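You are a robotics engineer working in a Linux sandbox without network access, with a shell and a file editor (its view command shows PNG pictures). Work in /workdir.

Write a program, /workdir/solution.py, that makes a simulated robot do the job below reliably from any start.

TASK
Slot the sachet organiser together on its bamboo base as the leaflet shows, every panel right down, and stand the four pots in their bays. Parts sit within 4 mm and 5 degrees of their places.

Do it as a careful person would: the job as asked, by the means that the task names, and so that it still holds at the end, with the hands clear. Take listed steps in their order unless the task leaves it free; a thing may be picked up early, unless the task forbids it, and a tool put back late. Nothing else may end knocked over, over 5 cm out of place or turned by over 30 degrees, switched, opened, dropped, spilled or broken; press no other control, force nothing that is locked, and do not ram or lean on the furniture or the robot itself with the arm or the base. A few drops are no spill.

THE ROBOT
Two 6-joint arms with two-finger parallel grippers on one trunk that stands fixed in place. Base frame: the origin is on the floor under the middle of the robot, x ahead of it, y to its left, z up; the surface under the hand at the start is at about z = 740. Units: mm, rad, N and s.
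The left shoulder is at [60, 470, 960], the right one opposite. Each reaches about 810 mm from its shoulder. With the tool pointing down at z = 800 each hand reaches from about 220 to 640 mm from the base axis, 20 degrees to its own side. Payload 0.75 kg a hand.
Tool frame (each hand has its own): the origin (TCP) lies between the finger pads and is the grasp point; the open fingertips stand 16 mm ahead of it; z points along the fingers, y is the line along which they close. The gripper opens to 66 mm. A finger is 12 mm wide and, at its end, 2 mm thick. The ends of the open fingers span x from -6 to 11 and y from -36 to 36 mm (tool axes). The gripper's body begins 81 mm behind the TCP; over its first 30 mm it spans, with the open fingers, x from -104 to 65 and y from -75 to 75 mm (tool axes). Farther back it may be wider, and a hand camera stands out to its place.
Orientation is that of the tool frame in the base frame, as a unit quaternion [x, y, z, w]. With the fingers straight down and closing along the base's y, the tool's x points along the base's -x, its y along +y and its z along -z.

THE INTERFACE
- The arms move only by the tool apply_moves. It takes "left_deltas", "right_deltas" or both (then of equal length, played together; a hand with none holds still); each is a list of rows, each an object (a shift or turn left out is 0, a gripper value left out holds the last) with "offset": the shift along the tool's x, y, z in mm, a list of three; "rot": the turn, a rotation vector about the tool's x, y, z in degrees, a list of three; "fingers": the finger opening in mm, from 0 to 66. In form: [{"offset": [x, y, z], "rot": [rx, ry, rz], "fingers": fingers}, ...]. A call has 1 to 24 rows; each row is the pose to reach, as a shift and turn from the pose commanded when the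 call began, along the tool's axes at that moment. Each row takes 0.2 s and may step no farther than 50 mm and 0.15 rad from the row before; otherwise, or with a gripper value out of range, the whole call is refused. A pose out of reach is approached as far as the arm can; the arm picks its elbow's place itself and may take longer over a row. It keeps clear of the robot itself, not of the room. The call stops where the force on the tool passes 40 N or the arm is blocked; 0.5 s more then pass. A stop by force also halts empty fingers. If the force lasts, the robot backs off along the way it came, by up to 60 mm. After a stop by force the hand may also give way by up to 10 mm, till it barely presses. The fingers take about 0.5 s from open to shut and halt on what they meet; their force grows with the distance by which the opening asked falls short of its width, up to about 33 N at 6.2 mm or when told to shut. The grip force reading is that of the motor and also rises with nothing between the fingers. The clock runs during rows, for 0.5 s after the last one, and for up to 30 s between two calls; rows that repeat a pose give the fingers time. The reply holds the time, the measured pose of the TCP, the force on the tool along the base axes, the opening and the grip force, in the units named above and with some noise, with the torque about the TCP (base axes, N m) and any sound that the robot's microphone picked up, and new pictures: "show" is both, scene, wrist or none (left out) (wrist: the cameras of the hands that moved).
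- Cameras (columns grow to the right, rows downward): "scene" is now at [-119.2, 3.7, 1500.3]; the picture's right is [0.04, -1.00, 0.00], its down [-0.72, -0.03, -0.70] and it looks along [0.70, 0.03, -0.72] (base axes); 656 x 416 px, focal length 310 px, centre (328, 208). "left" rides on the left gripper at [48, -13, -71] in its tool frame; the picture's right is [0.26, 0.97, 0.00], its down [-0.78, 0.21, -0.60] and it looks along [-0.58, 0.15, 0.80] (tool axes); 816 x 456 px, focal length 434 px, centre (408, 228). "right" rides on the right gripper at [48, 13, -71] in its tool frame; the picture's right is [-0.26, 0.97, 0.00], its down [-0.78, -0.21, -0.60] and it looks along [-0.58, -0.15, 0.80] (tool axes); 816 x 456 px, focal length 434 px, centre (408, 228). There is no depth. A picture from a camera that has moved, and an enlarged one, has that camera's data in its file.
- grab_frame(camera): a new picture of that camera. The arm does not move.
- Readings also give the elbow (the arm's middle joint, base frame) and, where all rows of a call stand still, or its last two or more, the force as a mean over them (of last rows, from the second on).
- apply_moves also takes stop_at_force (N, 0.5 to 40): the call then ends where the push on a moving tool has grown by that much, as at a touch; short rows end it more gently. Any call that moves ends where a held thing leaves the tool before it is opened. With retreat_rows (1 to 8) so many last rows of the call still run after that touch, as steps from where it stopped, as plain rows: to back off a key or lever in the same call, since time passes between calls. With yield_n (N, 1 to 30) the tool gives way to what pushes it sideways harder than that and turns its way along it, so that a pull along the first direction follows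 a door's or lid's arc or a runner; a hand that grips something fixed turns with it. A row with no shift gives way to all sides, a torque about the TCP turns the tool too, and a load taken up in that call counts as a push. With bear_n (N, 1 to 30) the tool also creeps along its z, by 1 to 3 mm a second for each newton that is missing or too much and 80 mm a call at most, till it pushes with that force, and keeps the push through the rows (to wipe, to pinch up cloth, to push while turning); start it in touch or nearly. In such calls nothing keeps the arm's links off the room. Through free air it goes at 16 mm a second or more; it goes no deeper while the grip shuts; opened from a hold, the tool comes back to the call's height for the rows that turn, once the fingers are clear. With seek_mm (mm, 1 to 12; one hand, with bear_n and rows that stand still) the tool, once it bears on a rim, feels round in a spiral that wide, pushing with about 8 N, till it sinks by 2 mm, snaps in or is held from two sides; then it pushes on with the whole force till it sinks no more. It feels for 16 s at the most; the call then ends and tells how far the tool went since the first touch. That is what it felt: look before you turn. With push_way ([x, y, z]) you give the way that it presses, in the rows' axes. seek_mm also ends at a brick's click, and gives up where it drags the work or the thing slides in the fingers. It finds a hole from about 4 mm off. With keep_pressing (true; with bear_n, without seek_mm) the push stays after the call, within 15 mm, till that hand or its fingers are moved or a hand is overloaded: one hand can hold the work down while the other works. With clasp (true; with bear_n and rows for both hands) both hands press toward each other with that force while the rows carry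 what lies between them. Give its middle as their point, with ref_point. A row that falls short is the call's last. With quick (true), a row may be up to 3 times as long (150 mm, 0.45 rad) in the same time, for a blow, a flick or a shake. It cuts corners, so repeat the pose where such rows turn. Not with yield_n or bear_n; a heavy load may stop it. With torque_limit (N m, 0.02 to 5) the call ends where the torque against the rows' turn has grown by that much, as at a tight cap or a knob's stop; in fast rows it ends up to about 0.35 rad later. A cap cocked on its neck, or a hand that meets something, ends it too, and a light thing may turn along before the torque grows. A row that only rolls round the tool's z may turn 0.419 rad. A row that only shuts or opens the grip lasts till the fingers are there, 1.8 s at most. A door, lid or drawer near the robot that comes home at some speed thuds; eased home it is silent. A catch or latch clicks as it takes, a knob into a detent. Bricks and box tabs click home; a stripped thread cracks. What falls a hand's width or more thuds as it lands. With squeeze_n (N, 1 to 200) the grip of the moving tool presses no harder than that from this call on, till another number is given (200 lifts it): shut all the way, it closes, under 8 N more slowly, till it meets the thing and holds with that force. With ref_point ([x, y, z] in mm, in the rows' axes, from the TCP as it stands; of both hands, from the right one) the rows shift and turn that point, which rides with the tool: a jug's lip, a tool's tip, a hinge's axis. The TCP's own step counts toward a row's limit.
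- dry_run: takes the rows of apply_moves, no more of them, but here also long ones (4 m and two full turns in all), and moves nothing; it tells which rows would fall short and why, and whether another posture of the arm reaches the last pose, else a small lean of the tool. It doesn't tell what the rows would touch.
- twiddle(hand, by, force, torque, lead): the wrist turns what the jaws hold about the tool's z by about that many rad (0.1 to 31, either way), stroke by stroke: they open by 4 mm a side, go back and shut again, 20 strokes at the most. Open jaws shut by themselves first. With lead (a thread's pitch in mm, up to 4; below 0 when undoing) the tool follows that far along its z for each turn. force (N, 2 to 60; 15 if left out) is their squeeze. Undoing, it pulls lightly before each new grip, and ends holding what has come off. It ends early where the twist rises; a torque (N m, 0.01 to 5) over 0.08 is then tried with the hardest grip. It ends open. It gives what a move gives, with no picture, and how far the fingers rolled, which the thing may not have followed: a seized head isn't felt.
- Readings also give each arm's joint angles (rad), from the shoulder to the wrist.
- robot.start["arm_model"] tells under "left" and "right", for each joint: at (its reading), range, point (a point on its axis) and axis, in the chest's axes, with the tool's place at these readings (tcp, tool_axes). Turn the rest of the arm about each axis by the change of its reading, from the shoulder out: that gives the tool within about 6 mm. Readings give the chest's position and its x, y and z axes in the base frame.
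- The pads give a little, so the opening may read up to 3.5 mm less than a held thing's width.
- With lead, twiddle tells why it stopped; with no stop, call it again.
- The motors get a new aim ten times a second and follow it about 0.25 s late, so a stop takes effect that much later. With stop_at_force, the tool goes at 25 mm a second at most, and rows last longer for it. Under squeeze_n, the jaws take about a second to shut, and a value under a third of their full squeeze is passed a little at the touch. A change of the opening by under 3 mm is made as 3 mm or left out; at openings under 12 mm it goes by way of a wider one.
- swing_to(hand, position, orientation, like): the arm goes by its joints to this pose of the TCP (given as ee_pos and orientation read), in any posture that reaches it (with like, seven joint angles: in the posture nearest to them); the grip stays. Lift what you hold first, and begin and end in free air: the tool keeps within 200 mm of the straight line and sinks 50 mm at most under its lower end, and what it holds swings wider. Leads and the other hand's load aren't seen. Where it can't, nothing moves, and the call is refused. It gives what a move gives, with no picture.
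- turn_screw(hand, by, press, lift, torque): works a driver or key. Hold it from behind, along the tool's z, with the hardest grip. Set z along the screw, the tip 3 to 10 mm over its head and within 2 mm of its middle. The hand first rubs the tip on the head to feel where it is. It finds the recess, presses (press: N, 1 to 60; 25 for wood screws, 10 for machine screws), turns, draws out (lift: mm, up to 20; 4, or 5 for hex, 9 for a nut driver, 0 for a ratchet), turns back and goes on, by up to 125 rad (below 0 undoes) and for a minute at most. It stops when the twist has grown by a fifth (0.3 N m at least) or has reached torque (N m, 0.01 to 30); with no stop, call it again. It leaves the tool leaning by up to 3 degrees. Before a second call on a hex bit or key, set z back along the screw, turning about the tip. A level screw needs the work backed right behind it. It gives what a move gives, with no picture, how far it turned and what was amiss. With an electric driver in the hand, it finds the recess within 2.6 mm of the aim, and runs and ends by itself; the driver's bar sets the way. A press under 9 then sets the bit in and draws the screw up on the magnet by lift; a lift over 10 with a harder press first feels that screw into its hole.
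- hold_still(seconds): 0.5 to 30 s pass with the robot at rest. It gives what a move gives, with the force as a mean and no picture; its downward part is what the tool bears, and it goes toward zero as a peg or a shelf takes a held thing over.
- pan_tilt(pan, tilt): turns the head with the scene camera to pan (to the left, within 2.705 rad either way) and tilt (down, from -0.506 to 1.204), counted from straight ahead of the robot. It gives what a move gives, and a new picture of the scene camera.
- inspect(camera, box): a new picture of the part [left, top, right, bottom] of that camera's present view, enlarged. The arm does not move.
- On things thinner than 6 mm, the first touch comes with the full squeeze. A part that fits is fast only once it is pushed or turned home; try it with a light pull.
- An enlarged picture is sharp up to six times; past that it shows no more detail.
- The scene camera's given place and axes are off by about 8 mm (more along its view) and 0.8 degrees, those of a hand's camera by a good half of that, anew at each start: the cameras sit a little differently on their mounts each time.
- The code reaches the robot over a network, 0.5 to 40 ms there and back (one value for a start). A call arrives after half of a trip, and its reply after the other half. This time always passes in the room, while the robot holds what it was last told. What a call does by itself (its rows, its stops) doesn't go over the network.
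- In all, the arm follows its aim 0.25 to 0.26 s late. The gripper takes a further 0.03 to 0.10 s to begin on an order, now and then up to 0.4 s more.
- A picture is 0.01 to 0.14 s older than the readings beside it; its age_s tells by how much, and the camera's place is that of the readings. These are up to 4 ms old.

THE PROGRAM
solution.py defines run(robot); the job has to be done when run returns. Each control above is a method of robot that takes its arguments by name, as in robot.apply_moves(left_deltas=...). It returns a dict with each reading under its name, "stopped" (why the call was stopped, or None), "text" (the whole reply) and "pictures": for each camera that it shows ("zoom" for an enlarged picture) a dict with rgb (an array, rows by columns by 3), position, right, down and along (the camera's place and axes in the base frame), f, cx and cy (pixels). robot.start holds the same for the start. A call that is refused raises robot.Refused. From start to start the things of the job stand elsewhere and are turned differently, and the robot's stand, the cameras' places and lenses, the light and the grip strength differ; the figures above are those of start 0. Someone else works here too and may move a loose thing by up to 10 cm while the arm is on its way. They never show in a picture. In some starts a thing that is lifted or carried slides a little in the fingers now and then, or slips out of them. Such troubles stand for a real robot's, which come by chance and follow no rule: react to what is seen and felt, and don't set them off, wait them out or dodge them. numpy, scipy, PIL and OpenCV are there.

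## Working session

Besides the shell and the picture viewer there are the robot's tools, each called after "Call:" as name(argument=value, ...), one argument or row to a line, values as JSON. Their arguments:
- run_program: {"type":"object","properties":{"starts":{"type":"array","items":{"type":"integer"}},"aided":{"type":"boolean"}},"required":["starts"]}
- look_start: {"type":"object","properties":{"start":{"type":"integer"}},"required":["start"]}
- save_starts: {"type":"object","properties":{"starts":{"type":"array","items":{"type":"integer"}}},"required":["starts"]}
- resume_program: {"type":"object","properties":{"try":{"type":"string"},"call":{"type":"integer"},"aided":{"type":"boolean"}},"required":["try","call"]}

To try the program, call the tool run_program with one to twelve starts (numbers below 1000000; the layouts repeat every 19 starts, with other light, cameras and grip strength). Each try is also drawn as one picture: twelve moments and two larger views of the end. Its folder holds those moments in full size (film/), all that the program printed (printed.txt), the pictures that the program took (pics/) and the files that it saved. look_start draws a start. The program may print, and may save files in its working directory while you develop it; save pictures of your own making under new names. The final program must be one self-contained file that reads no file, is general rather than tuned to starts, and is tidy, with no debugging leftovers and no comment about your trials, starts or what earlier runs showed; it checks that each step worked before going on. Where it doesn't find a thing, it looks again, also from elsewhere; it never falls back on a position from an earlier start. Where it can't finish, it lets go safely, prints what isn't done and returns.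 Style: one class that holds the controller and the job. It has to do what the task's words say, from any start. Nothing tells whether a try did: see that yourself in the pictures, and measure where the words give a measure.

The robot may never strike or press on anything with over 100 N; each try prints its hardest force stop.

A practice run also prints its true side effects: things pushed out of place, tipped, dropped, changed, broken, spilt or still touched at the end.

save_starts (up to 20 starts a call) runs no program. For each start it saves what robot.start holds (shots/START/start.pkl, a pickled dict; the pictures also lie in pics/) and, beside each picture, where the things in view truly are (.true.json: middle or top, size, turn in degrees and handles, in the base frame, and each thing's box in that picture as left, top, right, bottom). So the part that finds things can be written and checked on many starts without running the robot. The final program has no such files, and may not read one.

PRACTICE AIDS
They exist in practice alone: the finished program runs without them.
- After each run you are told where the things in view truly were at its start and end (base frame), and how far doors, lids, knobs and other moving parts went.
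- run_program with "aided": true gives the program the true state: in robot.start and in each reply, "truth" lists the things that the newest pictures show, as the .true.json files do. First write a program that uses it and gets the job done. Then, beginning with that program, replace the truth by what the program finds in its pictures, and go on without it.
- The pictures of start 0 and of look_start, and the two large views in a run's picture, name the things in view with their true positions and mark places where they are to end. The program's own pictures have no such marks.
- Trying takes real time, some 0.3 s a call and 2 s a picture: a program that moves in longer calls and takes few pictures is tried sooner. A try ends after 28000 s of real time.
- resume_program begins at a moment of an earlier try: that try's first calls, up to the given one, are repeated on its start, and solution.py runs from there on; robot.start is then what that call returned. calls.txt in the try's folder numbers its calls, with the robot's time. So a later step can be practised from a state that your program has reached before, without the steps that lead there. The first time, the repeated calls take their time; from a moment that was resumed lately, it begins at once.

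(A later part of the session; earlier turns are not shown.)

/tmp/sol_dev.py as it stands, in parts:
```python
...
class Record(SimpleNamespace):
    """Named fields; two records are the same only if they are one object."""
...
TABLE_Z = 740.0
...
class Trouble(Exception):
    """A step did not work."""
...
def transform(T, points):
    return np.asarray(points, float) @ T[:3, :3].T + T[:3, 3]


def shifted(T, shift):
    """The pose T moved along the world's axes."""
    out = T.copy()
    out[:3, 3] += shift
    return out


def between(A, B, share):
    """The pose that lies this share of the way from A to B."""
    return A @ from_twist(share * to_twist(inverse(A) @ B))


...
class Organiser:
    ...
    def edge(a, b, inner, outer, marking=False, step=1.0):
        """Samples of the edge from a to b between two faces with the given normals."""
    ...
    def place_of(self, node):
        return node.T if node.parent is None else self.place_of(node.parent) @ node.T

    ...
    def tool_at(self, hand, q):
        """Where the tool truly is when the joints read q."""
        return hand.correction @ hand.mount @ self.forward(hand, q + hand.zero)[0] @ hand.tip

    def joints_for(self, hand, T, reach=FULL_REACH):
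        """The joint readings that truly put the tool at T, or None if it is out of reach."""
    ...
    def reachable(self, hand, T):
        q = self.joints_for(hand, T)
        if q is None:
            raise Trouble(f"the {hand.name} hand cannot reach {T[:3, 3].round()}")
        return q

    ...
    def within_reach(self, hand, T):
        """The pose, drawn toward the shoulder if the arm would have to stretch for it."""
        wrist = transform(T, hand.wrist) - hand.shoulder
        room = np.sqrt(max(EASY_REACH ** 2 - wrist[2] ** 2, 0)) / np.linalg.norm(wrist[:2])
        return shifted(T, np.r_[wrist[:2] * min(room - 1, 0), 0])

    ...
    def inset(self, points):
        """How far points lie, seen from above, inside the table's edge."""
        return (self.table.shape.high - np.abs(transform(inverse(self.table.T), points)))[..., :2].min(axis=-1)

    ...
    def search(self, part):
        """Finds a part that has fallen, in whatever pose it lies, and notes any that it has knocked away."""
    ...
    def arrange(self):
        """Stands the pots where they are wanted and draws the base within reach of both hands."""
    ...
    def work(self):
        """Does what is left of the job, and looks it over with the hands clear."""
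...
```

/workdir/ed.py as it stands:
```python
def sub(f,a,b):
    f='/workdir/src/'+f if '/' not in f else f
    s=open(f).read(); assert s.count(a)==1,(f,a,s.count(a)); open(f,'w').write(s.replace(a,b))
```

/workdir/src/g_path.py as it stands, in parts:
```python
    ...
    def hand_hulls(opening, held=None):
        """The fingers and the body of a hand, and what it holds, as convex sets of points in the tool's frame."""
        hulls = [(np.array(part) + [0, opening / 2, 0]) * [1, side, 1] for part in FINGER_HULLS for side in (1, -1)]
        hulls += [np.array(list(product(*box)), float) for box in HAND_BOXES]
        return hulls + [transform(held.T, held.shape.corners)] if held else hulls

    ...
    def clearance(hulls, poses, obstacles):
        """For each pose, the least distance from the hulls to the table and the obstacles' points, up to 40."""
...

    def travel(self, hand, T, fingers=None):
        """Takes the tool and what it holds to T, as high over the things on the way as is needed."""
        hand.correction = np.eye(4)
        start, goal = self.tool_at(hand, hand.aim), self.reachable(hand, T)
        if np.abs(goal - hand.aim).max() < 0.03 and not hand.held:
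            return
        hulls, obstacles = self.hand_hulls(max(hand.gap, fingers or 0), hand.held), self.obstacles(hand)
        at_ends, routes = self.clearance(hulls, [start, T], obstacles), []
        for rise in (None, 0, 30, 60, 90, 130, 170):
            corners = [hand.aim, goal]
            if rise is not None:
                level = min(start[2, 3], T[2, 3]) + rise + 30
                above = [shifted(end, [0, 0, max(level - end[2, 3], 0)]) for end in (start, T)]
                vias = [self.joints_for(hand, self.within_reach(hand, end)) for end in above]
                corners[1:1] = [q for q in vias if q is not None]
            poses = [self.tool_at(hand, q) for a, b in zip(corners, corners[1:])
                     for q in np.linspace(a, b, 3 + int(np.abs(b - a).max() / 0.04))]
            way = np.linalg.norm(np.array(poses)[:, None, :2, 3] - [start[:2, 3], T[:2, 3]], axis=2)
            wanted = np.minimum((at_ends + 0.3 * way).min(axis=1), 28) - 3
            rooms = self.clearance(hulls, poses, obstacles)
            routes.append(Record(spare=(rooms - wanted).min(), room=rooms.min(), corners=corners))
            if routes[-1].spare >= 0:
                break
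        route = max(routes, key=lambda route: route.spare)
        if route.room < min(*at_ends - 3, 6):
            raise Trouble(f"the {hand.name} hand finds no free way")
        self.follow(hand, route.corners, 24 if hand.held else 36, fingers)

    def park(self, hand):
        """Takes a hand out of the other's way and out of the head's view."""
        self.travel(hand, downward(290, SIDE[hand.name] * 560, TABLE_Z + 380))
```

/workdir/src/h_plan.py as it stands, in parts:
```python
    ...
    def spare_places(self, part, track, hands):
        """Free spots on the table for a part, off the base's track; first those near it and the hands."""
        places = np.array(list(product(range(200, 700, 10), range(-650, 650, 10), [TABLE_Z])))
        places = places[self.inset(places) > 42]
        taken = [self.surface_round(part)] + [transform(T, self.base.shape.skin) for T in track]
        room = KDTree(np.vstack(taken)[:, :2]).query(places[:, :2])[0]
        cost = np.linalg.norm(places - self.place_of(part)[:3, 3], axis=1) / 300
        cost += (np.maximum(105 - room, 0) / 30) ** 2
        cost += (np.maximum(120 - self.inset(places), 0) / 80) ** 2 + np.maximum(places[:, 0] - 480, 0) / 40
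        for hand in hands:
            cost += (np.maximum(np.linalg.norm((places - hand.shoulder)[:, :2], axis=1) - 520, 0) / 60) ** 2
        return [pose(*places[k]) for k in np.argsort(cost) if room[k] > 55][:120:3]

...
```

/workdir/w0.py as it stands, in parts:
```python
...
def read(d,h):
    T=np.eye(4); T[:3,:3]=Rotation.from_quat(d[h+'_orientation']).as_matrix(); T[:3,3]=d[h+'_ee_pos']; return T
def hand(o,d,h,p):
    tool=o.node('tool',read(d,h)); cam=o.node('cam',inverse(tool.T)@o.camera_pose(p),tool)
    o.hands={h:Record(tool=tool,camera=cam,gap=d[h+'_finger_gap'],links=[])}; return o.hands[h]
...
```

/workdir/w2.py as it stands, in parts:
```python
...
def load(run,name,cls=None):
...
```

```bash
cd /workdir && python3 - <<'E'
import re,glob,numpy as np
rows=[]
for f in sorted(glob.glob('runs/02[1-4]_*/log.txt')+glob.glob('runs/019_*/log.txt')):
    L=open(f).read().split('\n'); import pickle
    C=None
    for i,l in enumerate(L):
        m=re.search(r'DROP (.*) row \d+ of \d+ at \[(.*)\]',l); nat=False
        if m: name=m[1]; p=np.array(m[2].split(),float)
        elif 'left the tool' in l and 'TROUBLE T' in l:
            C=C or pickle.load(open(f.replace('log.txt','calls.pkl'),'rb')); n=int(l[1:l.index(' ')]); h='left' if 'left hand)' in l else 'right'
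            p=np.array([r for k,_,_,r in C if k==n][0][h+'_ee_pos']); name=[re.search(r'TAKE (.*) (left|right) w',x)[1] for x in L[:i] if 'TAKE' in x][-1]; nat=True
        else: continue
        if 'pot' not in name: continue
        for x in L[i:]:
            m=re.search(r'RECOGNISE '+name+r'.*truth .*\[(.*)\] yaw \S+ tilt (\S+)',x)
            if m:
                q=np.array(m[1].split(','),float); rows.append((p[2]-855,f.split('/')[1],nat,p.round(),q,m[2],np.linalg.norm((q-p)[:2]).round())); break
for r in sorted(rows,key=lambda r:r[0]): print('h%4.0f'%r[0],*r[1:])
E
```

```text
h  31 019_start38 True [295. -24. 886.] [296. -32. 799.] 0 8.0
h  31 022_start58 True [340.  10. 886.] [332.   6. 799.] 0 9.0
h  33 021_start51 True [358. 376. 888.] [425. 355. 792.] 58 70.0
h  36 022_start59 False [ 406. -372.  891.] [ 408. -377.  799.] 0 6.0
h  38 019_start17 True [469. 617. 893.] [464. 612. 799.] 0 7.0
h  38 022_start60 False [342. 402. 893.] [342. 401. 799.] 0 1.0
h  40 024_start64 False [380. 641. 895.] [381. 631. 799.] 0 10.0
h  40 022_start66 False [358. 344. 895.] [357. 348. 799.] 0 4.0
h  40 021_start54 False [292. 370. 895.] [289. 360. 799.] 0 10.0
h  55 024_start72 False [ 504. -394.  910.] [ 495. -405.  799.] 0 14.0
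h  63 022_start63 False [ 478. -292.  918.] [ 476. -296.  799.] 0 5.0
h  63 021_start47 False [ 470. -241.  918.] [ 421. -199.  784.] 90 64.0
h  80 021_start55 False [ 434. -351.  936.] [ 406. -357.  799.] 0 29.0
h  85 024_start73 False [334. 593. 940.] [330. 604. 799.] 0 11.0
h  88 022_start58 False [ 468. -488.  943.] [ 471. -470.  799.] 0 18.0
h 100 021_start46 False [426. 477. 955.] [415. 486. 799.] 0 14.0
h 103 022_start67 False [ 426. -324.  958.] [ 487. -303.  780.] 78 65.0
h 106 021_start49 False [ 366. -317.  961.] [ 354. -456.  767.] 90 140.0
h 110 021_start51 False [335. 480. 965.] [351. 462. 799.] 0 24.0
h 112 024_start72 True [ 403. -335.  967.] [ 420. -458.  767.] 90 124.0
h 121 022_start61 False [ 385. -290.  976.] [ 361. -419.  767.] 90 132.0
h 121 024_start61 False [ 410. -270.  976.] [ 242. -440.  767.] 90 239.0
h 128 022_start65 False [ 388. -319.  983.] [ 414. -318.  799.] 0 26.0
h 135 024_start57 False [ 424. -222.  990.] [ 428. -356.  767.] 90 134.0
h 141 021_start53 True [368.  32. 996.] [285. 298.  27.] 90 279.0
h 141 024_start71 True [ 544. -235.  996.] [ 510. -307.  767.] 90 79.0
h 142 022_start57 False [ 398. -224.  997.] [ 409. -346.  767.] 90 123.0
h 145 024_start72 True [ 365.   29. 1000.] [154. 118.  73.] 90 229.0
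h 156 024_start62 False [ 441. -182. 1011.] [ 361. -270.  774.] 90 119.0
h 162 021_start52 False [ 324.  606. 1018.] [312. 613. 799.] 0 14.0
h 167 021_start48 False [ 376.  288. 1022.] [448. 260. 767.] 90 77.0
h 170 022_start62 False [ 424. -301. 1025.] [ 368. -429.  767.] 90 140.0
```

```bash
cd /workdir && cat > t40.py <<'E'
from w2 import *
import glob,traceback
# carrying hazard in the whole job, dry, on surveyed states of all layouts
class H(Dry):
    def follow(s,hand,corners,pace,fingers=None):
        p=hand.held
        if p in s.parts:
            Q=np.vstack([np.linspace(a,b,8,endpoint=False) for a,b in zip(corners,corners[1:])]+corners[-1:])
            C=np.array([transform(s.tool_at(hand,q)@p.T,p.shape.corners) for q in Q]); t=np.c_[C.mean(1)[:,:2],C[...,2].min(1)]
            r=np.clip((t[1:,2]-780)/80,.03,1)*np.clip(.5-s.inset(t[1:])/400,0,1); d=np.linalg.norm(np.diff(t,axis=0),axis=1)
            s.acc+=[r@d,d.sum()]; s.top=max(s.top,t[:,2].max()-740); s.track.append(t)
        super().follow(hand,corners,pace,fingers)
    def grip(s,way,part): s.acc=np.zeros(2); s.top=0; s.track=[]; super().grip(way,part)
    def let_go(s,hand,parent):
        p=hand.held; super().let_go(hand,parent)
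        if p in s.parts: s.car.append((p.name,hand.name,parent is None,*s.acc,s.top,np.vstack(s.track)))
    def travel(s,*a):
        t=time.time(); super().travel(*a); s.tt+=time.time()-t
fs={}
for f in sorted(glob.glob('runs/0*/ck_prepared.pkl')):
    if int(f[5:8])>=21 or int(f.split('start')[1].split('/')[0])%19 not in fs: fs[int(f.split('start')[1].split('/')[0])%19]=f
tot=[];res={}
for k,f in sorted(fs.items()):
    if sys.argv[2:] and str(k) not in sys.argv[2:]: continue
    o=load(f.split('/')[1],'prepared',H); t=time.time(); o.take_stock=lambda:None; o.car=[]; o.tt=0; o.arranged=False; err=''
    try: o.arrange() if sys.argv[1]=='a' else o.work()
    except Exception as e: err='TROUBLE '+(traceback.format_exc()[-300:] if not isinstance(e,Trouble) else str(e))
    mx=max(float(x.split(' c')[-1]) for x in o.out if x.startswith('grip'))
    sh=[c for c in o.car if c[2]]; rest=[c for c in o.car if not c[2]]; tot.append([sum(c[3] for c in sh),sum(c[3] for c in rest),sum(c[3]/c[4] for c in sh),mx])
    print('%2d %2.0fs tr%2.0fs'%(k,time.time()-t,o.tt),' '.join('%s%s %3.0f/%3.0f h%3.0f>%.0f,%.0f'%(c[0][0].upper(),c[1][0],c[3],c[4],c[5],*c[6][-1,:2]) for c in sh),'| rest %.0f max c%.1f'%(tot[-1][1],mx),err,flush=True); res[k]=(f,o.car)
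print('mean',np.mean(tot,0)); pickle.dump(res,open('/tmp/haz.pkl','wb'))
E
python3 t40.py w
```

```text
 0 19s tr 3s Gl  16/302 h 63>320,380 Rr 116/703 h171>330,-400 Yr  61/669 h124>300,10 Yl  73/880 h139>340,570 | rest 618 max c6.5 
 1 16s tr 3s Gl 101/566 h122>390,470 Rr 109/644 h138>380,-380 Yr  97/817 h150>330,-20 Yl  40/425 h 75>330,270 | rest 463 max c6.5 
 2 16s tr 3s Gl 137/753 h151>370,610 Rr 141/608 h147>330,-280 Yr  61/676 h150>350,0 Yl  90/981 h154>490,610 | rest 656 max c6.9 
 3 17s tr 3s Gl  22/386 h 63>370,410 Rl  90/922 h129>380,630 Yr  67/658 h150>330,-10 Yl 123/882 h169>380,520 | rest 619 max c8.2 
 4 17s tr 3s Gl  98/814 h145>310,520 Rr  93/563 h127>340,-420 | rest 387 max c10.1 
 5 21s tr 4s Rl 107/742 h171>340,420 Gl  46/575 h150>400,540 Yr  73/770 h150>270,-0 Yl  34/464 h 76>310,320 | rest 620 max c6.7 
 6 18s tr 3s Gl 109/675 h121>370,610 Rr  43/566 h124>480,-290 Yr  54/748 h150>350,10 Yl   9/411 h 51>320,330 | rest 704 max c7.4 
 7 19s tr 3s Gl   2/232 h 40>340,430 Rl  90/735 h122>380,640 Yr  65/715 h150>330,30 Yl 150/838 h167>360,530 | rest 642 max c9.9 
 8 18s tr 4s Gl  18/342 h 61>420,350 Rr 101/680 h125>480,-420 Yr  77/728 h150>360,-20 Yl 145/859 h167>410,490 | rest 761 max c9.1 
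 9 19s tr 3s Gl   2/273 h 40>400,340 Rr 118/741 h177>350,-430 Yr  60/698 h150>350,-0 Yl  82/809 h164>430,470 | rest 572 max c7.0 
10 19s tr 3s Gl  11/299 h 63>350,330 Rr 132/801 h180>280,-500 | rest 426 max c11.2 
11 21s tr 3s Gl  86/756 h165>350,490 Rr  79/547 h126>370,-400 | rest 620 max c9.3 
12 18s tr 3s Gl  53/445 h 93>380,450 Rr 102/781 h162>450,-440 Yr  56/603 h122>360,-0 Yl  86/532 h111>350,330 | rest 483 max c6.8 
13 20s tr 4s Gl   1/185 h 40>370,420 Rl  89/751 h160>360,560 Yr  83/740 h150>320,60 Yl  66/891 h121>460,640 | rest 591 max c8.0 
14 21s tr 3s Gl 109/777 h152>320,640 Rl  77/965 h151>480,640 Yr  67/682 h150>290,30 Yl 135/820 h149>280,530 | rest 665 max c7.1 
15 16s tr 4s Gl  18/342 h 63>420,350 Rr 130/649 h143>390,-360 Yr  86/801 h150>380,-0 Yl 122/822 h162>460,480 | rest 621 max c9.8 
16 21s tr 3s Gl   1/163 h 40>300,350 Rl  87/775 h126>330,590 Yr  59/614 h124>290,0 Yl 143/832 h182>300,470 | rest 720 max c6.9 
17 20s tr 4s Gl 112/818 h155>380,610 Rr  32/527 h123>490,-270 Yr  59/714 h150>350,30 Yl 145/743 h147>320,490 | rest 654 max c7.4 
18 20s tr 3s Gl  14/276 h 65>300,340 Rr 104/599 h142>320,-350 Yr  62/741 h150>310,-10 Yl  83/803 h149>330,490 | rest 636 max c5.4 
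mean [284.68 603.08   0.41   7.91]
```

```bash
cd /workdir && cat > /tmp/e3.py <<'E'
from ed import sub
s=open('/workdir/src/g_path.py').read()
a=s.index('    def travel(self'); b=s.index('    def park(self')
new='''    def hazard(self, part, poses):
        """How much of a part's way through these tool poses lies high up and near the table's edge."""
        corners = np.array([transform(T @ part.T, part.shape.corners) for T in poses])
        track = np.c_[corners.mean(axis=1)[:, :2], corners[..., 2].min(axis=1)]
        points = np.linspace(track[:-1], track[1:], 8)
        risk = np.clip((points[..., 2] - TABLE_Z - 40) / 80, 0, 1) * np.clip(0.5 - self.inset(points) / 400, 0, 1)
        return (risk.mean(axis=0) + 0.03) @ np.linalg.norm(np.diff(track, axis=0), axis=1)

    def routes(self, hand, start, end):
        """Ways between two tool poses, as the poses that they pass: the lowest first, or with a load the safest."""
        routes = [[]]
        bends = list(product((0, 0.15, 0.35), (1, 0.85, 0.65), (0, 60, 120))) if hand.held else [(0, 1, 0)]
        for rise, (first, second, inward) in product((30, 60, 90, 120, 160, 200), bends):
            level = min(start[2, 3], end[2, 3]) + rise
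            vias = [between(start, end, share) for share in (first, second)]
            routes.append([self.within_reach(hand, shifted(T, [inward, 0, max(level - T[2, 3], 0)])) for T in vias])
        return sorted(routes, key=lambda vias: self.hazard(hand.held, [start, *vias, end])) if hand.held else routes

    def travel(self, hand, T, fingers=None):
        """Takes the tool and what it holds to T, as high over the things on the way as is needed."""
        hand.correction = np.eye(4)
        start, goal = self.tool_at(hand, hand.aim), self.reachable(hand, T)
        if np.abs(goal - hand.aim).max() < 0.03 and not hand.held:
            return
        hulls, obstacles = self.hand_hulls(max(hand.gap, fingers or 0), hand.held), self.obstacles(hand)
        at_ends, best = self.clearance(hulls, [start, T], obstacles), Record(spare=-np.inf)
        for vias in self.routes(hand, start, T):
            corners = [hand.aim] + [q for q in (self.joints_for(hand, via) for via in vias) if q is not None] + [goal]
            poses = [self.tool_at(hand, q) for a, b in zip(corners, corners[1:])
                     for q in np.linspace(a, b, 3 + int(np.abs(b - a).max() / 0.04))]
            way = np.linalg.norm(np.array(poses)[:, None, :2, 3] - [start[:2, 3], T[:2, 3]], axis=2)
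            wanted = np.minimum((at_ends + 0.3 * way).min(axis=1), 28) - 3
            rooms = self.clearance(hulls, poses, obstacles)
            if (rooms - wanted).min() > best.spare:
                best = Record(spare=(rooms - wanted).min(), room=rooms.min(), corners=corners)
            if best.spare >= 0:
                break
        if best.room < min(*at_ends - 3, 6):
            raise Trouble(f"the {hand.name} hand finds no free way")
        self.follow(hand, best.corners, 24 if hand.held else 36, fingers)

'''
open('/workdir/src/g_path.py','w').write(s[:a]+new+s[b:])
E
python3 /tmp/e3.py; python3 t40.py w 0 1 2 5 8 15 17
```

```text
 0 45s tr29s Gl   9/259 h 60>320,380 Rr  71/676 h160>330,-400 Yr   9/633 h150>300,10 Yl  30/863 h192>340,570 | rest 245 max c6.5 
 1 49s tr35s Gl  39/412 h 90>390,470 Rr  18/681 h123>380,-380 Yr  29/702 h190>330,-20 Yl  16/418 h 63>330,270 | rest 187 max c6.5 
 2 43s tr28s Gl  55/749 h190>370,610 Rr  24/459 h 62>330,-280 Yr   9/552 h150>350,0 Yl   4/807 h 60>490,610 | rest 270 max c6.9 
 5 46s tr30s Rl  54/621 h153>340,420 Gl   8/499 h150>400,540 Yr   9/622 h150>270,-0 Yl   6/504 h 61>310,320 | rest 233 max c6.7 
 8 37s tr25s Gl   9/348 h 60>420,350 Rr  42/640 h150>480,-420 Yr   9/600 h150>360,-20 Yl  86/776 h151>410,490 | rest 349 max c9.1 
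15 47s tr35s Gl  11/297 h 60>420,350 Rr  62/577 h125>390,-360 Yr  12/648 h150>380,-0 Yl  32/817 h151>460,480 | rest 327 max c9.8 
17 48s tr34s Gl  29/782 h152>380,610 Rr  12/557 h190>490,-270 Yr   7/617 h150>350,30 Yl  86/574 h 96>320,490 | rest 345 max c7.4 
mean [112.69 279.32   0.19   7.56]
```

```bash
cd /workdir && cp -r src /tmp/src_a && cat > /tmp/e4.py <<'E'
from ed import sub
sub('h_plan.py','''        cost = np.linalg.norm(places - self.place_of(part)[:3, 3], axis=1) / 300
''','''        way = np.linspace(self.place_of(part)[:2, 3], places[:, :2], 25)
        distance = np.linalg.norm(way[-1] - way[0], axis=1)
        blocked = KDTree(taken[0][taken[0][:, 2] > TABLE_Z + 25, :2]).query(way[3:])[0].min(axis=0) < 50
        cost = np.where(blocked, distance / 300, -distance / 300)
''')
E
python3 /tmp/e4.py; (python3 t40.py a 0 1 2 3 4 5 6 7 8 9 > /tmp/o1 &  python3 t40.py a 10 11 12 13 14 15 16 17 18 > /tmp/o2; wait); cat /tmp/o1 /tmp/o2
```

```text
 0 12s tr 7s Gl  19/473 h 61>350,590 Rr  71/676 h160>330,-400 Yr   9/633 h150>300,10 Yl  25/533 h 62>320,460 | rest 0 max c1.8 
 1 11s tr 6s Gl  27/655 h151>380,540 Rr  18/681 h123>380,-380 Yr  29/702 h190>330,-20 Yl  75/542 h 95>360,410 | rest 0 max c2.6 
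 2  9s tr 4s Gl  55/749 h190>370,610 Rr  24/459 h 62>330,-280 Yr   9/552 h150>350,0 Yl   2/567 h 60>600,400 | rest 0 max c4.0 
 3  8s tr 4s Gl  23/569 h 60>390,640 Rl  18/594 h 64>360,500 Yr  27/520 h150>330,-10 Yl  25/489 h 63>380,390 | rest 0 max c1.8 
 4  4s tr 1s Gl   2/452 h 60>560,250 Rr  13/600 h122>340,-420 | rest 0 max c2.9 
 5  9s tr 5s Rl  54/621 h153>340,420 Gl   8/499 h150>400,540 Yr   9/622 h150>270,-0 Yl   6/504 h 61>310,320 | rest 0 max c1.9 
 6  9s tr 5s Gl  37/698 h190>360,620 Rr  15/550 h151>480,-290 Yr   4/616 h150>350,10 Yl  31/574 h 63>320,500 | rest 0 max c2.7 
 7  8s tr 4s Gl  23/650 h150>380,640 Rl  17/411 h 61>340,510 Yr  11/603 h150>330,30 Yl  15/478 h 61>350,400 | rest 0 max c2.4 
 8  7s tr 4s Gl  28/704 h150>480,580 Rr  42/640 h150>480,-420 Yr   9/600 h150>360,-20 Yl  17/594 h 61>410,470 | rest 0 max c2.7 
 9  9s tr 5s Gl  12/539 h 60>480,590 Rr  64/741 h157>350,-430 Yr  12/555 h150>350,-0 Yl  21/734 h 62>350,630 | rest 0 max c2.9 
mean [90.83  0.    0.15  2.57]
10  8s tr 5s Gl  11/474 h 61>410,540 Rr  93/750 h165>280,-500 | rest 0 max c2.4 
11  6s tr 3s Gl  21/728 h155>350,490 Rr  14/585 h151>370,-400 | rest 0 max c3.0 
12 11s tr 6s Gl  22/652 h190>430,540 Rr  39/768 h190>450,-440 Yr  11/605 h150>360,-0 Yl  23/501 h 62>370,420 | rest 0 max c3.1 
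13  9s tr 5s Gl  12/414 h 60>410,640 Rl  14/449 h 61>360,510 Yr  17/632 h150>320,60 Yl  18/426 h 61>380,400 | rest 0 max c2.4 
14  9s tr 4s Gl   7/286 h 60>280,350 Rl   3/571 h 60>580,390 Yr  16/629 h150>290,30 Yl  45/906 h191>320,640 | rest 0 max c2.0 
15  9s tr 5s Gl  19/618 h150>480,540 Rr  62/577 h125>390,-360 Yr  12/648 h150>380,-0 Yl  22/495 h 61>440,410 | rest 0 max c3.9 
16  7s tr 3s Gl  26/674 h190>330,590 Rl  20/432 h 62>290,460 Yr   9/592 h150>290,0 Yl   9/436 h 51>300,340 | rest 0 max c1.8 
17 12s tr 8s Gl  29/782 h152>380,610 Rr  12/557 h190>490,-270 Yr   7/617 h150>350,30 Yl  86/574 h 96>320,490 | rest 0 max c2.4 
18 10s tr 6s Gl  12/682 h152>320,600 Rr  33/627 h191>320,-350 Yr   6/613 h150>310,-10 Yl  66/592 h 96>330,470 | rest 0 max c1.8 
mean [88.48  0.    0.15  2.53]
```

```bash
cd /workdir && wc -l src/* && ls
```

```text
    88 src/a_head.py
    85 src/b_geom.py
   180 src/c_shapes.py
   214 src/d_fit.py
   183 src/e_arm.py
   197 src/f_look.py
    99 src/g_path.py
   179 src/h_plan.py
   241 src/i_move.py
   154 src/j_fallen.py
   115 src/k_relay.py
   125 src/z_job.py
  1860 total
__pycache__
an1.py
cal.pkl
cfg.json
dev.py
devrun.py
dump.py
ed.py
ev.py
ev2.py
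kin.py
lay.py
lg.py
lib0.py
mk.py
mont.py
ovm.py
pics
plot.py
rect.py
runs
shots
solution.py
src
start0
t1.py
t10.py
t11.py
t12.py
t13.py
t14.py
t15.py
t16.py
t17.py
t18.py
t19.py
t2.py
t20.py
t21.py
t22.py
t23.py
t24.py
t25.py
t26.py
t27.py
t28.py
t29.py
t3.py
t30.py
t31.py
t32.py
t33.py
t34.py
t35.py
t36.py
t37.py
t38.py
t39.py
t4.py
t40.py
t5.py
t6.out
t6.py
t7.py
t8.py
t9.py
tab.py
w0.py
w1.py
w2.py
x1.py
x2.py
x3.py
x4.py
x5.py
x6.py
x7.py
```

```bash
cd /workdir && cat src/a_head.py src/b_geom.py src/c_shapes.py
```

```text
"""Slots the sachet organiser together on its bamboo base and stands the four pots in their bays.

The program keeps a model of the table and the parts and fits its edges to the pictures. The same
fits calibrate the arms, whose readings are some degrees off. The base is drawn to where both arms
reach it, and every part is aligned over its place by two cameras before it is lowered.
Lengths are in mm, poses are 4 x 4 matrices, and a twist is (shift, rotation vector).
"""
from contextlib import suppress
from itertools import combinations, product, takewhile
from types import SimpleNamespace

import cv2
import numpy as np
from scipy.optimize import least_squares
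from scipy.spatial import ConvexHull, KDTree
from scipy.spatial.transform import Rotation


class Record(SimpleNamespace):
    """Named fields; two records are the same only if they are one object."""

    __eq__, __ne__, __hash__ = object.__eq__, object.__ne__, object.__hash__


HANDS = ("left", "right")
OTHER = {"left": "right", "right": "left"}
SIDE = {"left": 1, "right": -1}
TABLE_Z = 740.0
TABLE_SIZE = (700.0, 1200.0, 25.0)

# The parts. A panel's x runs along it, y through it and z up from the edge that rests on the base.
PITCH = 62.0
PANEL = 4.0
BASE_SIZE = (296.0, 168.0, 18.0)
GROOVE = (4.9, 111.0)
TAB = (110.0, 14.0, 3.0)
TAB_CORNER = np.array([TAB[0] / 2 - TAB[2], 0, -TAB[1]])
SLOT = (5.3, 2.4, 4.0)
DIVIDER = Record(length=152.0, front=40.0, back=97.0)
WALL_LENGTH = 276.0
WALLS = {"tall": (92.0, PITCH), "low": (69.0, 0.0), "notched": (46.0, -PITCH)}
NOTCH = (31.0, 22.0, 11.0)
POT = Record(width=55.0, height=118.0, radius=5.0, taper=0.965, label=104.0)
POT_COLOURS = ("yellow", "green", "blue", "red")
DIVIDER_HOLDER = Record(size=(190.0, 130.0, 18.0), pitch=38.0)
WALL_HOLDER = Record(size=(125.0, 290.0, 16.0), depth=12.0, slots={"notched": -40.0, "tall": 0.0, "low": 40.0})

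# Colours as (log R/G, log B/G) in neutral light.
CHROMA = {"table": (-0.12, 0.06), "grey": (0.0, -0.01), "bamboo": (0.28, -0.48), "red": (0.8, -0.08),
          "green": (-0.43, -0.35), "blue": (-0.33, 0.56), "yellow": (0.22, -0.8)}

# The gripper's fingers in the tool frame, for the finger on the +y side with its pad at y = 0.
FINGER_EDGES = (((4.5, 0, 16), (-4.5, 0, 16)), ((-4.83, -0.13, 16), (-19.1, 3.87, -24)),
                ((4.83, 1.7, 16), (10.91, 14.94, -14)))
FINGER_HULLS = (((5, 0, 16), (-5, 0, 16), (5, 2, 16), (-5, 2, 16), (-28, 6, -50), (16, 5, -40), (16, 27, -40),
                 (-22, 27, -45)),
                ((16, 5, -37), (16, 30, -38), (24, 5, -48), (24, 35, -46), (24, 35, -58), (24, 6, -58),
                 (-26, 33, -52), (-28, 6, -50), (14, 8, -78), (14, 38, -78), (-29, 8, -78), (-26, 38, -78)))
HAND_BOXES = (((-36, 24), (-77, 77), (-112, -78)), ((-32, 30), (-36, 36), (-215, -110)),
              ((20, 64), (-28, 28), (-105, -72)), ((-106, -30), (-28, 28), (-140, -90)))
ARM_RADIUS = 32.0
HAND_CORNERS = np.vstack([*FINGER_HULLS, *(list(product(*box)) for box in HAND_BOXES)])
TRUNK = Record(front=170.0, top=920.0)

# The arms: the wrist's reach from the shoulder, and the angles by which the joints sag and lag.
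FULL_REACH, PLANNED_REACH, EASY_REACH, MIN_REACH = 603.0, 595.0, 560.0, 170.0
SAG_PER_LEVER = np.array([0, 3.9, 3.8, 4.5, 2.2, 0]) * 1e-5
FRICTION = np.array([5, 1.4, 5.5, 2.2, 2.2, 4.5]) * 1e-3
FRICTION_PER_LEVER = np.array([0, 2.3, 1, 1, 1, 0]) * 1e-5
REVERSAL = 2.5e-3
ARM_ERROR_MEAN = np.r_[np.zeros(6), 3.7, 0, -1, np.zeros(9)]
ARM_ERROR_SPREAD = np.r_[np.full(6, 0.03), 0.7, 0.7, 1.5, np.full(3, 0.005), 12, 10, 3, 0.005, 0.005, 0.012]
OPEN = 66.0
FINGERTIP = 16.0
HOVER = 16.0
MISHAPS = 24
UP = np.array([0.0, 0.0, 1.0])

# What the fingers close on: a panel's faces, a pot, or the land between two grooves or slots.
FACE_GRIP = Record(width=PANEL, opening=20.0)
POT_GRIP = Record(width=POT.width, opening=OPEN)
LAND_GRIP = Record(width=PITCH - GROOVE[0], opening=PITCH - 2)


class Trouble(Exception):
    """A step did not work."""



def pose(x=0.0, y=0.0, z=0.0, yaw=0.0, pitch=0.0, roll=0.0):
    """A pose from a place and turns about z, then y, then x, in degrees."""
    T = np.eye(4)
    T[:3, :3] = Rotation.from_euler("ZYX", [yaw, pitch, roll], degrees=True).as_matrix()
    T[:3, 3] = x, y, z
    return T


def downward(x=0.0, y=0.0, z=0.0, yaw=0.0, tilt=0.0):
    """A tool pose with the fingers down, tilted toward the heading yaw, and the camera behind them."""
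    return pose(x, y, z, yaw, 180 - tilt)


def from_twist(twist):
    T = np.eye(4)
    T[:3, :3] = Rotation.from_rotvec(twist[3:]).as_matrix()
    T[:3, 3] = twist[:3]
    return T


def to_twist(T):
    return np.r_[T[:3, 3], Rotation.from_matrix(T[:3, :3]).as_rotvec()]


def inverse(T):
    out = np.eye(4)
    out[:3, :3] = T[:3, :3].T
    out[:3, 3] = -T[:3, :3].T @ T[:3, 3]
    return out


def transform(T, points):
    return np.asarray(points, float) @ T[:3, :3].T + T[:3, 3]


def shifted(T, shift):
    """The pose T moved along the world's axes."""
    out = T.copy()
    out[:3, 3] += shift
    return out


def between(A, B, share):
    """The pose that lies this share of the way from A to B."""
    return A @ from_twist(share * to_twist(inverse(A) @ B))


def heading(T):
    return bearing(T[:, 0])


def bearing(direction):
    return np.degrees(np.arctan2(direction[1], direction[0]))


def spread(x=0.0, y=0.0, z=0.0, roll=0.0, pitch=0.0, yaw=0.0):
    """Twists of one standard deviation, as columns; angles in degrees."""
    sigma = np.r_[x, y, z, np.radians([roll, pitch, yaw])]
    return np.diag(sigma)[:, sigma > 0]


def rectangle(length, width, radius=0.0, centre=(0.0, 0.0)):
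    """An anticlockwise outline, with rounded corners if a radius is given."""
    points = []
    for k, (sx, sy) in enumerate(((1, 1), (-1, 1), (-1, -1), (1, -1))):
        for a in np.radians(90 * k + np.linspace(0, 90, 7 if radius else 1)):
            points.append((sx * (length / 2 - radius) + radius * np.cos(a),
                           sy * (width / 2 - radius) + radius * np.sin(a)))
    return np.array(points) + centre

def hinge(axis, angle, point=np.zeros(3)):
    """A turn about an axis through a point."""
    K = np.array([[0, -axis[2], axis[1]], [axis[2], 0, -axis[0]], [-axis[1], axis[0], 0]])
    T = np.eye(4)
    T[:3, :3] += np.sin(angle) * K + (1 - np.cos(angle)) * K @ K
    T[:3, 3] = point - T[:3, :3] @ point
    return T


def angle_about(axis, a, b):
    """The turn about the axis that takes direction a toward direction b."""
    return np.arctan2(np.linalg.det([axis, a, b]), a @ b - (a @ axis) * (b @ axis))



class Organiser:
    """The controller and the job."""

    def __init__(self, robot):
        self.robot = robot
        self.random = np.random.default_rng(0)
        self.reading = {}
        self.head = self.new_camera("scene", None)
        self.hands = {name: self.new_hand(name) for name in HANDS}
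        self.left, self.right = self.hands.values()
        self.take_reading(robot.start)
        self.things, self.tried, self.prepared, self.arranged = [], [], False, False
        self.table = self.node("table", pose(600, 0, TABLE_Z), None, self.block_shape(TABLE_SIZE, "table"))
        grooves = [rectangle(*GROOVE, 0, (k * PITCH, 0)) for k in range(-2, 3)]
        self.base = self.board("base", BASE_SIZE, "bamboo", grooves)
        self.divider_holder = self.board("divider holder", DIVIDER_HOLDER.size, "grey")
        self.wall_holder = self.board("wall holder", WALL_HOLDER.size, "grey")
        self.dividers = [self.node("divider", pose(k * DIVIDER_HOLDER.pitch, yaw=90), self.divider_holder,
                                   self.divider_shape()) for k in range(2, -3, -1)]
        self.walls = [self.node(kind + " wall", pose(WALL_HOLDER.slots[kind], 0, -WALL_HOLDER.depth, 90),
                                self.wall_holder, self.wall_shape(kind)) for kind in WALLS]
        self.pots = [self.node(colour + " pot", pose(z=TABLE_Z), None, self.pot_shape(colour))
                     for colour in POT_COLOURS]
        self.parts = [*self.dividers, *self.walls, *self.pots]

    def board(self, name, size, colour, grooves=()):
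        return self.node(name, pose(z=TABLE_Z + size[2], yaw=-90), None, self.block_shape(size, colour, grooves))

    # ------------------------------------------------------------------ shapes

    @staticmethod
    def edge(a, b, inner, outer, marking=False, step=1.0):
        """Samples of the edge from a to b between two faces with the given normals."""
        a, b = np.array(a, float), np.array(b, float)
        length = np.linalg.norm(b - a)
        count = max(1, int((length - 1.6) / step))
        along = 0.5 + (np.arange(count) - (count - 1) / 2) * step / length
        row = np.r_[(b - a) / length, inner, outer, marking]
        return np.c_[a + along[:, None] * (b - a), np.tile(row, (count, 1))]

    def rim(self, outline, z, up, marking=False, shortest=3.0):
        """The edges round a flat face whose material lies on the left of the outline."""
        edges = []
        for a, b in zip(outline, np.roll(outline, -1, axis=0)):
            d = b - a
            if np.hypot(*d) >= shortest:
                side = np.array([d[1], -d[0], 0]) / np.hypot(*d)
                edges.append(self.edge([*a, z], [*b, z], [0, 0, up], side, marking))
        return edges

    def posts(self, outline, low, high, taper=1.0):
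        """The upright edges of a prism whose foot is smaller by the factor taper."""
        d = np.roll(outline, -1, axis=0) - outline
        side = np.c_[d[:, 1], -d[:, 0], np.zeros(len(d))] / np.hypot(*d.T)[:, None]
        return [self.edge([*p * taper, low], [*p, high], side[k - 1], side[k]) for k, p in enumerate(outline)]

    @staticmethod
    def skin(outline, raster, low, high):
        """Points 4 mm apart on all faces of a prism, each with its normal."""
        flat = np.argwhere(raster[4::8, 4::8])[:, ::-1] * 4 + 2 + outline.min(axis=0)
        faces = [np.c_[flat, np.tile([z, 0, 0, up], (len(flat), 1))] for z, up in ((low, -1), (high, 1))]
        for a, d in zip(outline, np.roll(outline, -1, axis=0) - outline):
            length = np.hypot(*d)
            faces.append(np.reshape([[*a + d * s / length, z, d[1] / length, -d[0] / length, 0]
                                     for s in np.arange(2, length, 4) for z in np.arange(low + 2, high, 4)], (-1, 6)))
        return np.vstack(faces)

    def prism(self, outline, low, high, edges, colour, frame=np.eye(4)):
        """A shape: samples of its edges and faces, and a raster of its outline to tell what it hides."""
        corner = outline.min(axis=0)
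        raster = np.zeros((np.ptp(outline, axis=0)[::-1] * 2 + 2).astype(int), np.uint8)
        cv2.fillPoly(raster, [np.round((outline - corner) * 2).astype(np.int32)], 1)
        e, skin, R = np.vstack(edges), self.skin(outline, raster, low, high), frame[:3, :3]
        corners = np.vstack([np.c_[outline, np.full(len(outline), z)] for z in (low, high)])
        return Record(points=transform(frame, e[:, :3]), tangent=e[:, 3:6] @ R.T, inner=e[:, 6:9] @ R.T,
                      outer=e[:, 9:12] @ R.T, marking=e[:, 12] > 0, colour=colour, frame=frame, raster=raster,
                      low=np.r_[corner, low], high=np.r_[outline.max(axis=0), high],
                      corners=transform(frame, corners), skin=skin[:, :3] @ R.T, normals=skin[:, 3:] @ R.T,
                      middle=R @ np.vstack([skin[:, :3], corners]).mean(axis=0))

    def panel_shape(self, outline):
        outline = np.array(outline, float)
        edges = self.rim(outline, PANEL / 2, 1) + self.rim(outline, -PANEL / 2, -1)
        return self.prism(outline, -PANEL / 2, PANEL / 2, edges, "black", pose(roll=90))

    @staticmethod
    def divider_top(x):
        return DIVIDER.front + (DIVIDER.back - DIVIDER.front) * (x / DIVIDER.length + 0.5)

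    def divider_shape(self):
        end, tab, depth, cut = DIVIDER.length / 2, TAB[0] / 2, TAB[1], TAB[2]
        half, flare, mouth = SLOT[0] / 2, SLOT[1], SLOT[2]
        top = self.divider_top
        outline = [(-end, 0), (-tab, 0), (-tab, cut - depth), (cut - tab, -depth), (tab - cut, -depth),
                   (tab, cut - depth), (tab, 0), (end, 0), (end, top(end))]
        for height, x in WALLS.values():
            floor = height / 2 - 0.5
            outline += [(x + half + flare, top(x + half + flare)), (x + half, top(x + half) - mouth),
                        (x + half, floor), (x - half, floor),
                        (x - half, top(x - half) - mouth), (x - half - flare, top(x - half - flare))]
        return self.panel_shape(outline + [(-end, top(-end))])

    def wall_shape(self, kind):
        end, height = WALL_LENGTH / 2, WALLS[kind][0]
        half, flare, mouth = SLOT[0] / 2, SLOT[1], SLOT[2]
        outline = [(-end, 0)]
        for x in np.arange(-2, 3) * PITCH:
            outline += [(x - half - flare, 0), (x - half, mouth), (x - half, height / 2 + 0.5),
                        (x + half, height / 2 + 0.5), (x + half, mouth), (x + half + flare, 0)]
        outline += [(end, 0), (end, height)]
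        if kind == "notched":
            width, depth, radius = NOTCH
            for x in np.arange(1.5, -2, -1) * PITCH:
                round_end = rectangle(width, 2 * depth, radius, (x, height))[:13:-1]
                outline += [(x + width / 2, height), *round_end, (x - width / 2, height)]
        return self.panel_shape(outline + [(-end, height)])

    def block_shape(self, size, colour, grooves=()):
        """A board whose origin is the middle of its top."""
        outline = rectangle(*size[:2])
        edges = self.rim(outline, 0, 1, marking=colour != "grey")
        if colour != "table":
            edges += self.posts(outline, -size[2], 0) + self.rim(outline, -size[2], -1)
        for groove in grooves:
            edges += self.rim(groove[::-1], 0, 1, marking=True)
        return self.prism(outline, -size[2], 0, edges, colour)

    def pot_shape(self, colour):
        outline = rectangle(POT.width, POT.width, POT.radius)
        edges = self.rim(outline, POT.height, 1) + self.rim(outline * POT.taper, 0, -1)
        edges += self.posts(outline, 4, POT.height - 2, POT.taper)
        return self.prism(outline, 0, POT.height, edges, colour)

    def finger_shape(self, side):
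        """The outline of a fingertip as the hand's own camera sees it."""
        tip, inner, outer = np.array(FINGER_EDGES) * [1, side, 1]
        pad = [0, -side, 0]
        edges = [self.edge(*tip, pad, [0, 0, 1], True), self.edge(*inner, pad, [-1, 0, 0], True),
                 self.edge(*outer, [1, 0, 0], [0, side, 0], True)]
        return self.prism(rectangle(1, 1), 0, 0, edges, "black")

    # ------------------------------------------------------------------ the scene graph

    @staticmethod
    def node(name, T=np.eye(4), parent=None, shape=None):
        return Record(name=name, T=T.copy(), parent=parent, shape=shape, done=False)

    def place_of(self, node):
        return node.T if node.parent is None else self.place_of(node.parent) @ node.T

    def attach(self, node, parent):
        """Makes a node ride on another one from where it now is."""
        T = self.place_of(node)
        node.parent, node.T = parent, T if parent is None else inverse(self.place_of(parent)) @ T

    def family(self, root):
        """The root and the parts that ride on it."""
        return [root] + [part for part in self.parts if part.parent is root]

    def outline_of(self, things):
        """Points along the things' edges, in the world."""
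        return np.vstack([np.empty((0, 3))] + [transform(self.place_of(thing), thing.shape.points[::3])
                                               for thing in things])

    def surface_of(self, things):
        """Points on the things' edges and faces, in the world."""
        return np.vstack([self.outline_of(things)] + [transform(self.place_of(thing), thing.shape.skin)
                                                      for thing in things])

    def surface_round(self, part):
        """Points on all things but this one and those that ride on it."""
        return self.surface_of([thing for thing in self.things if not self.rides_on(thing, part)])

    @staticmethod
    def rides_on(node, ancestor):
        while node is not None and node is not ancestor:
            node = node.parent
        return node is not None
```

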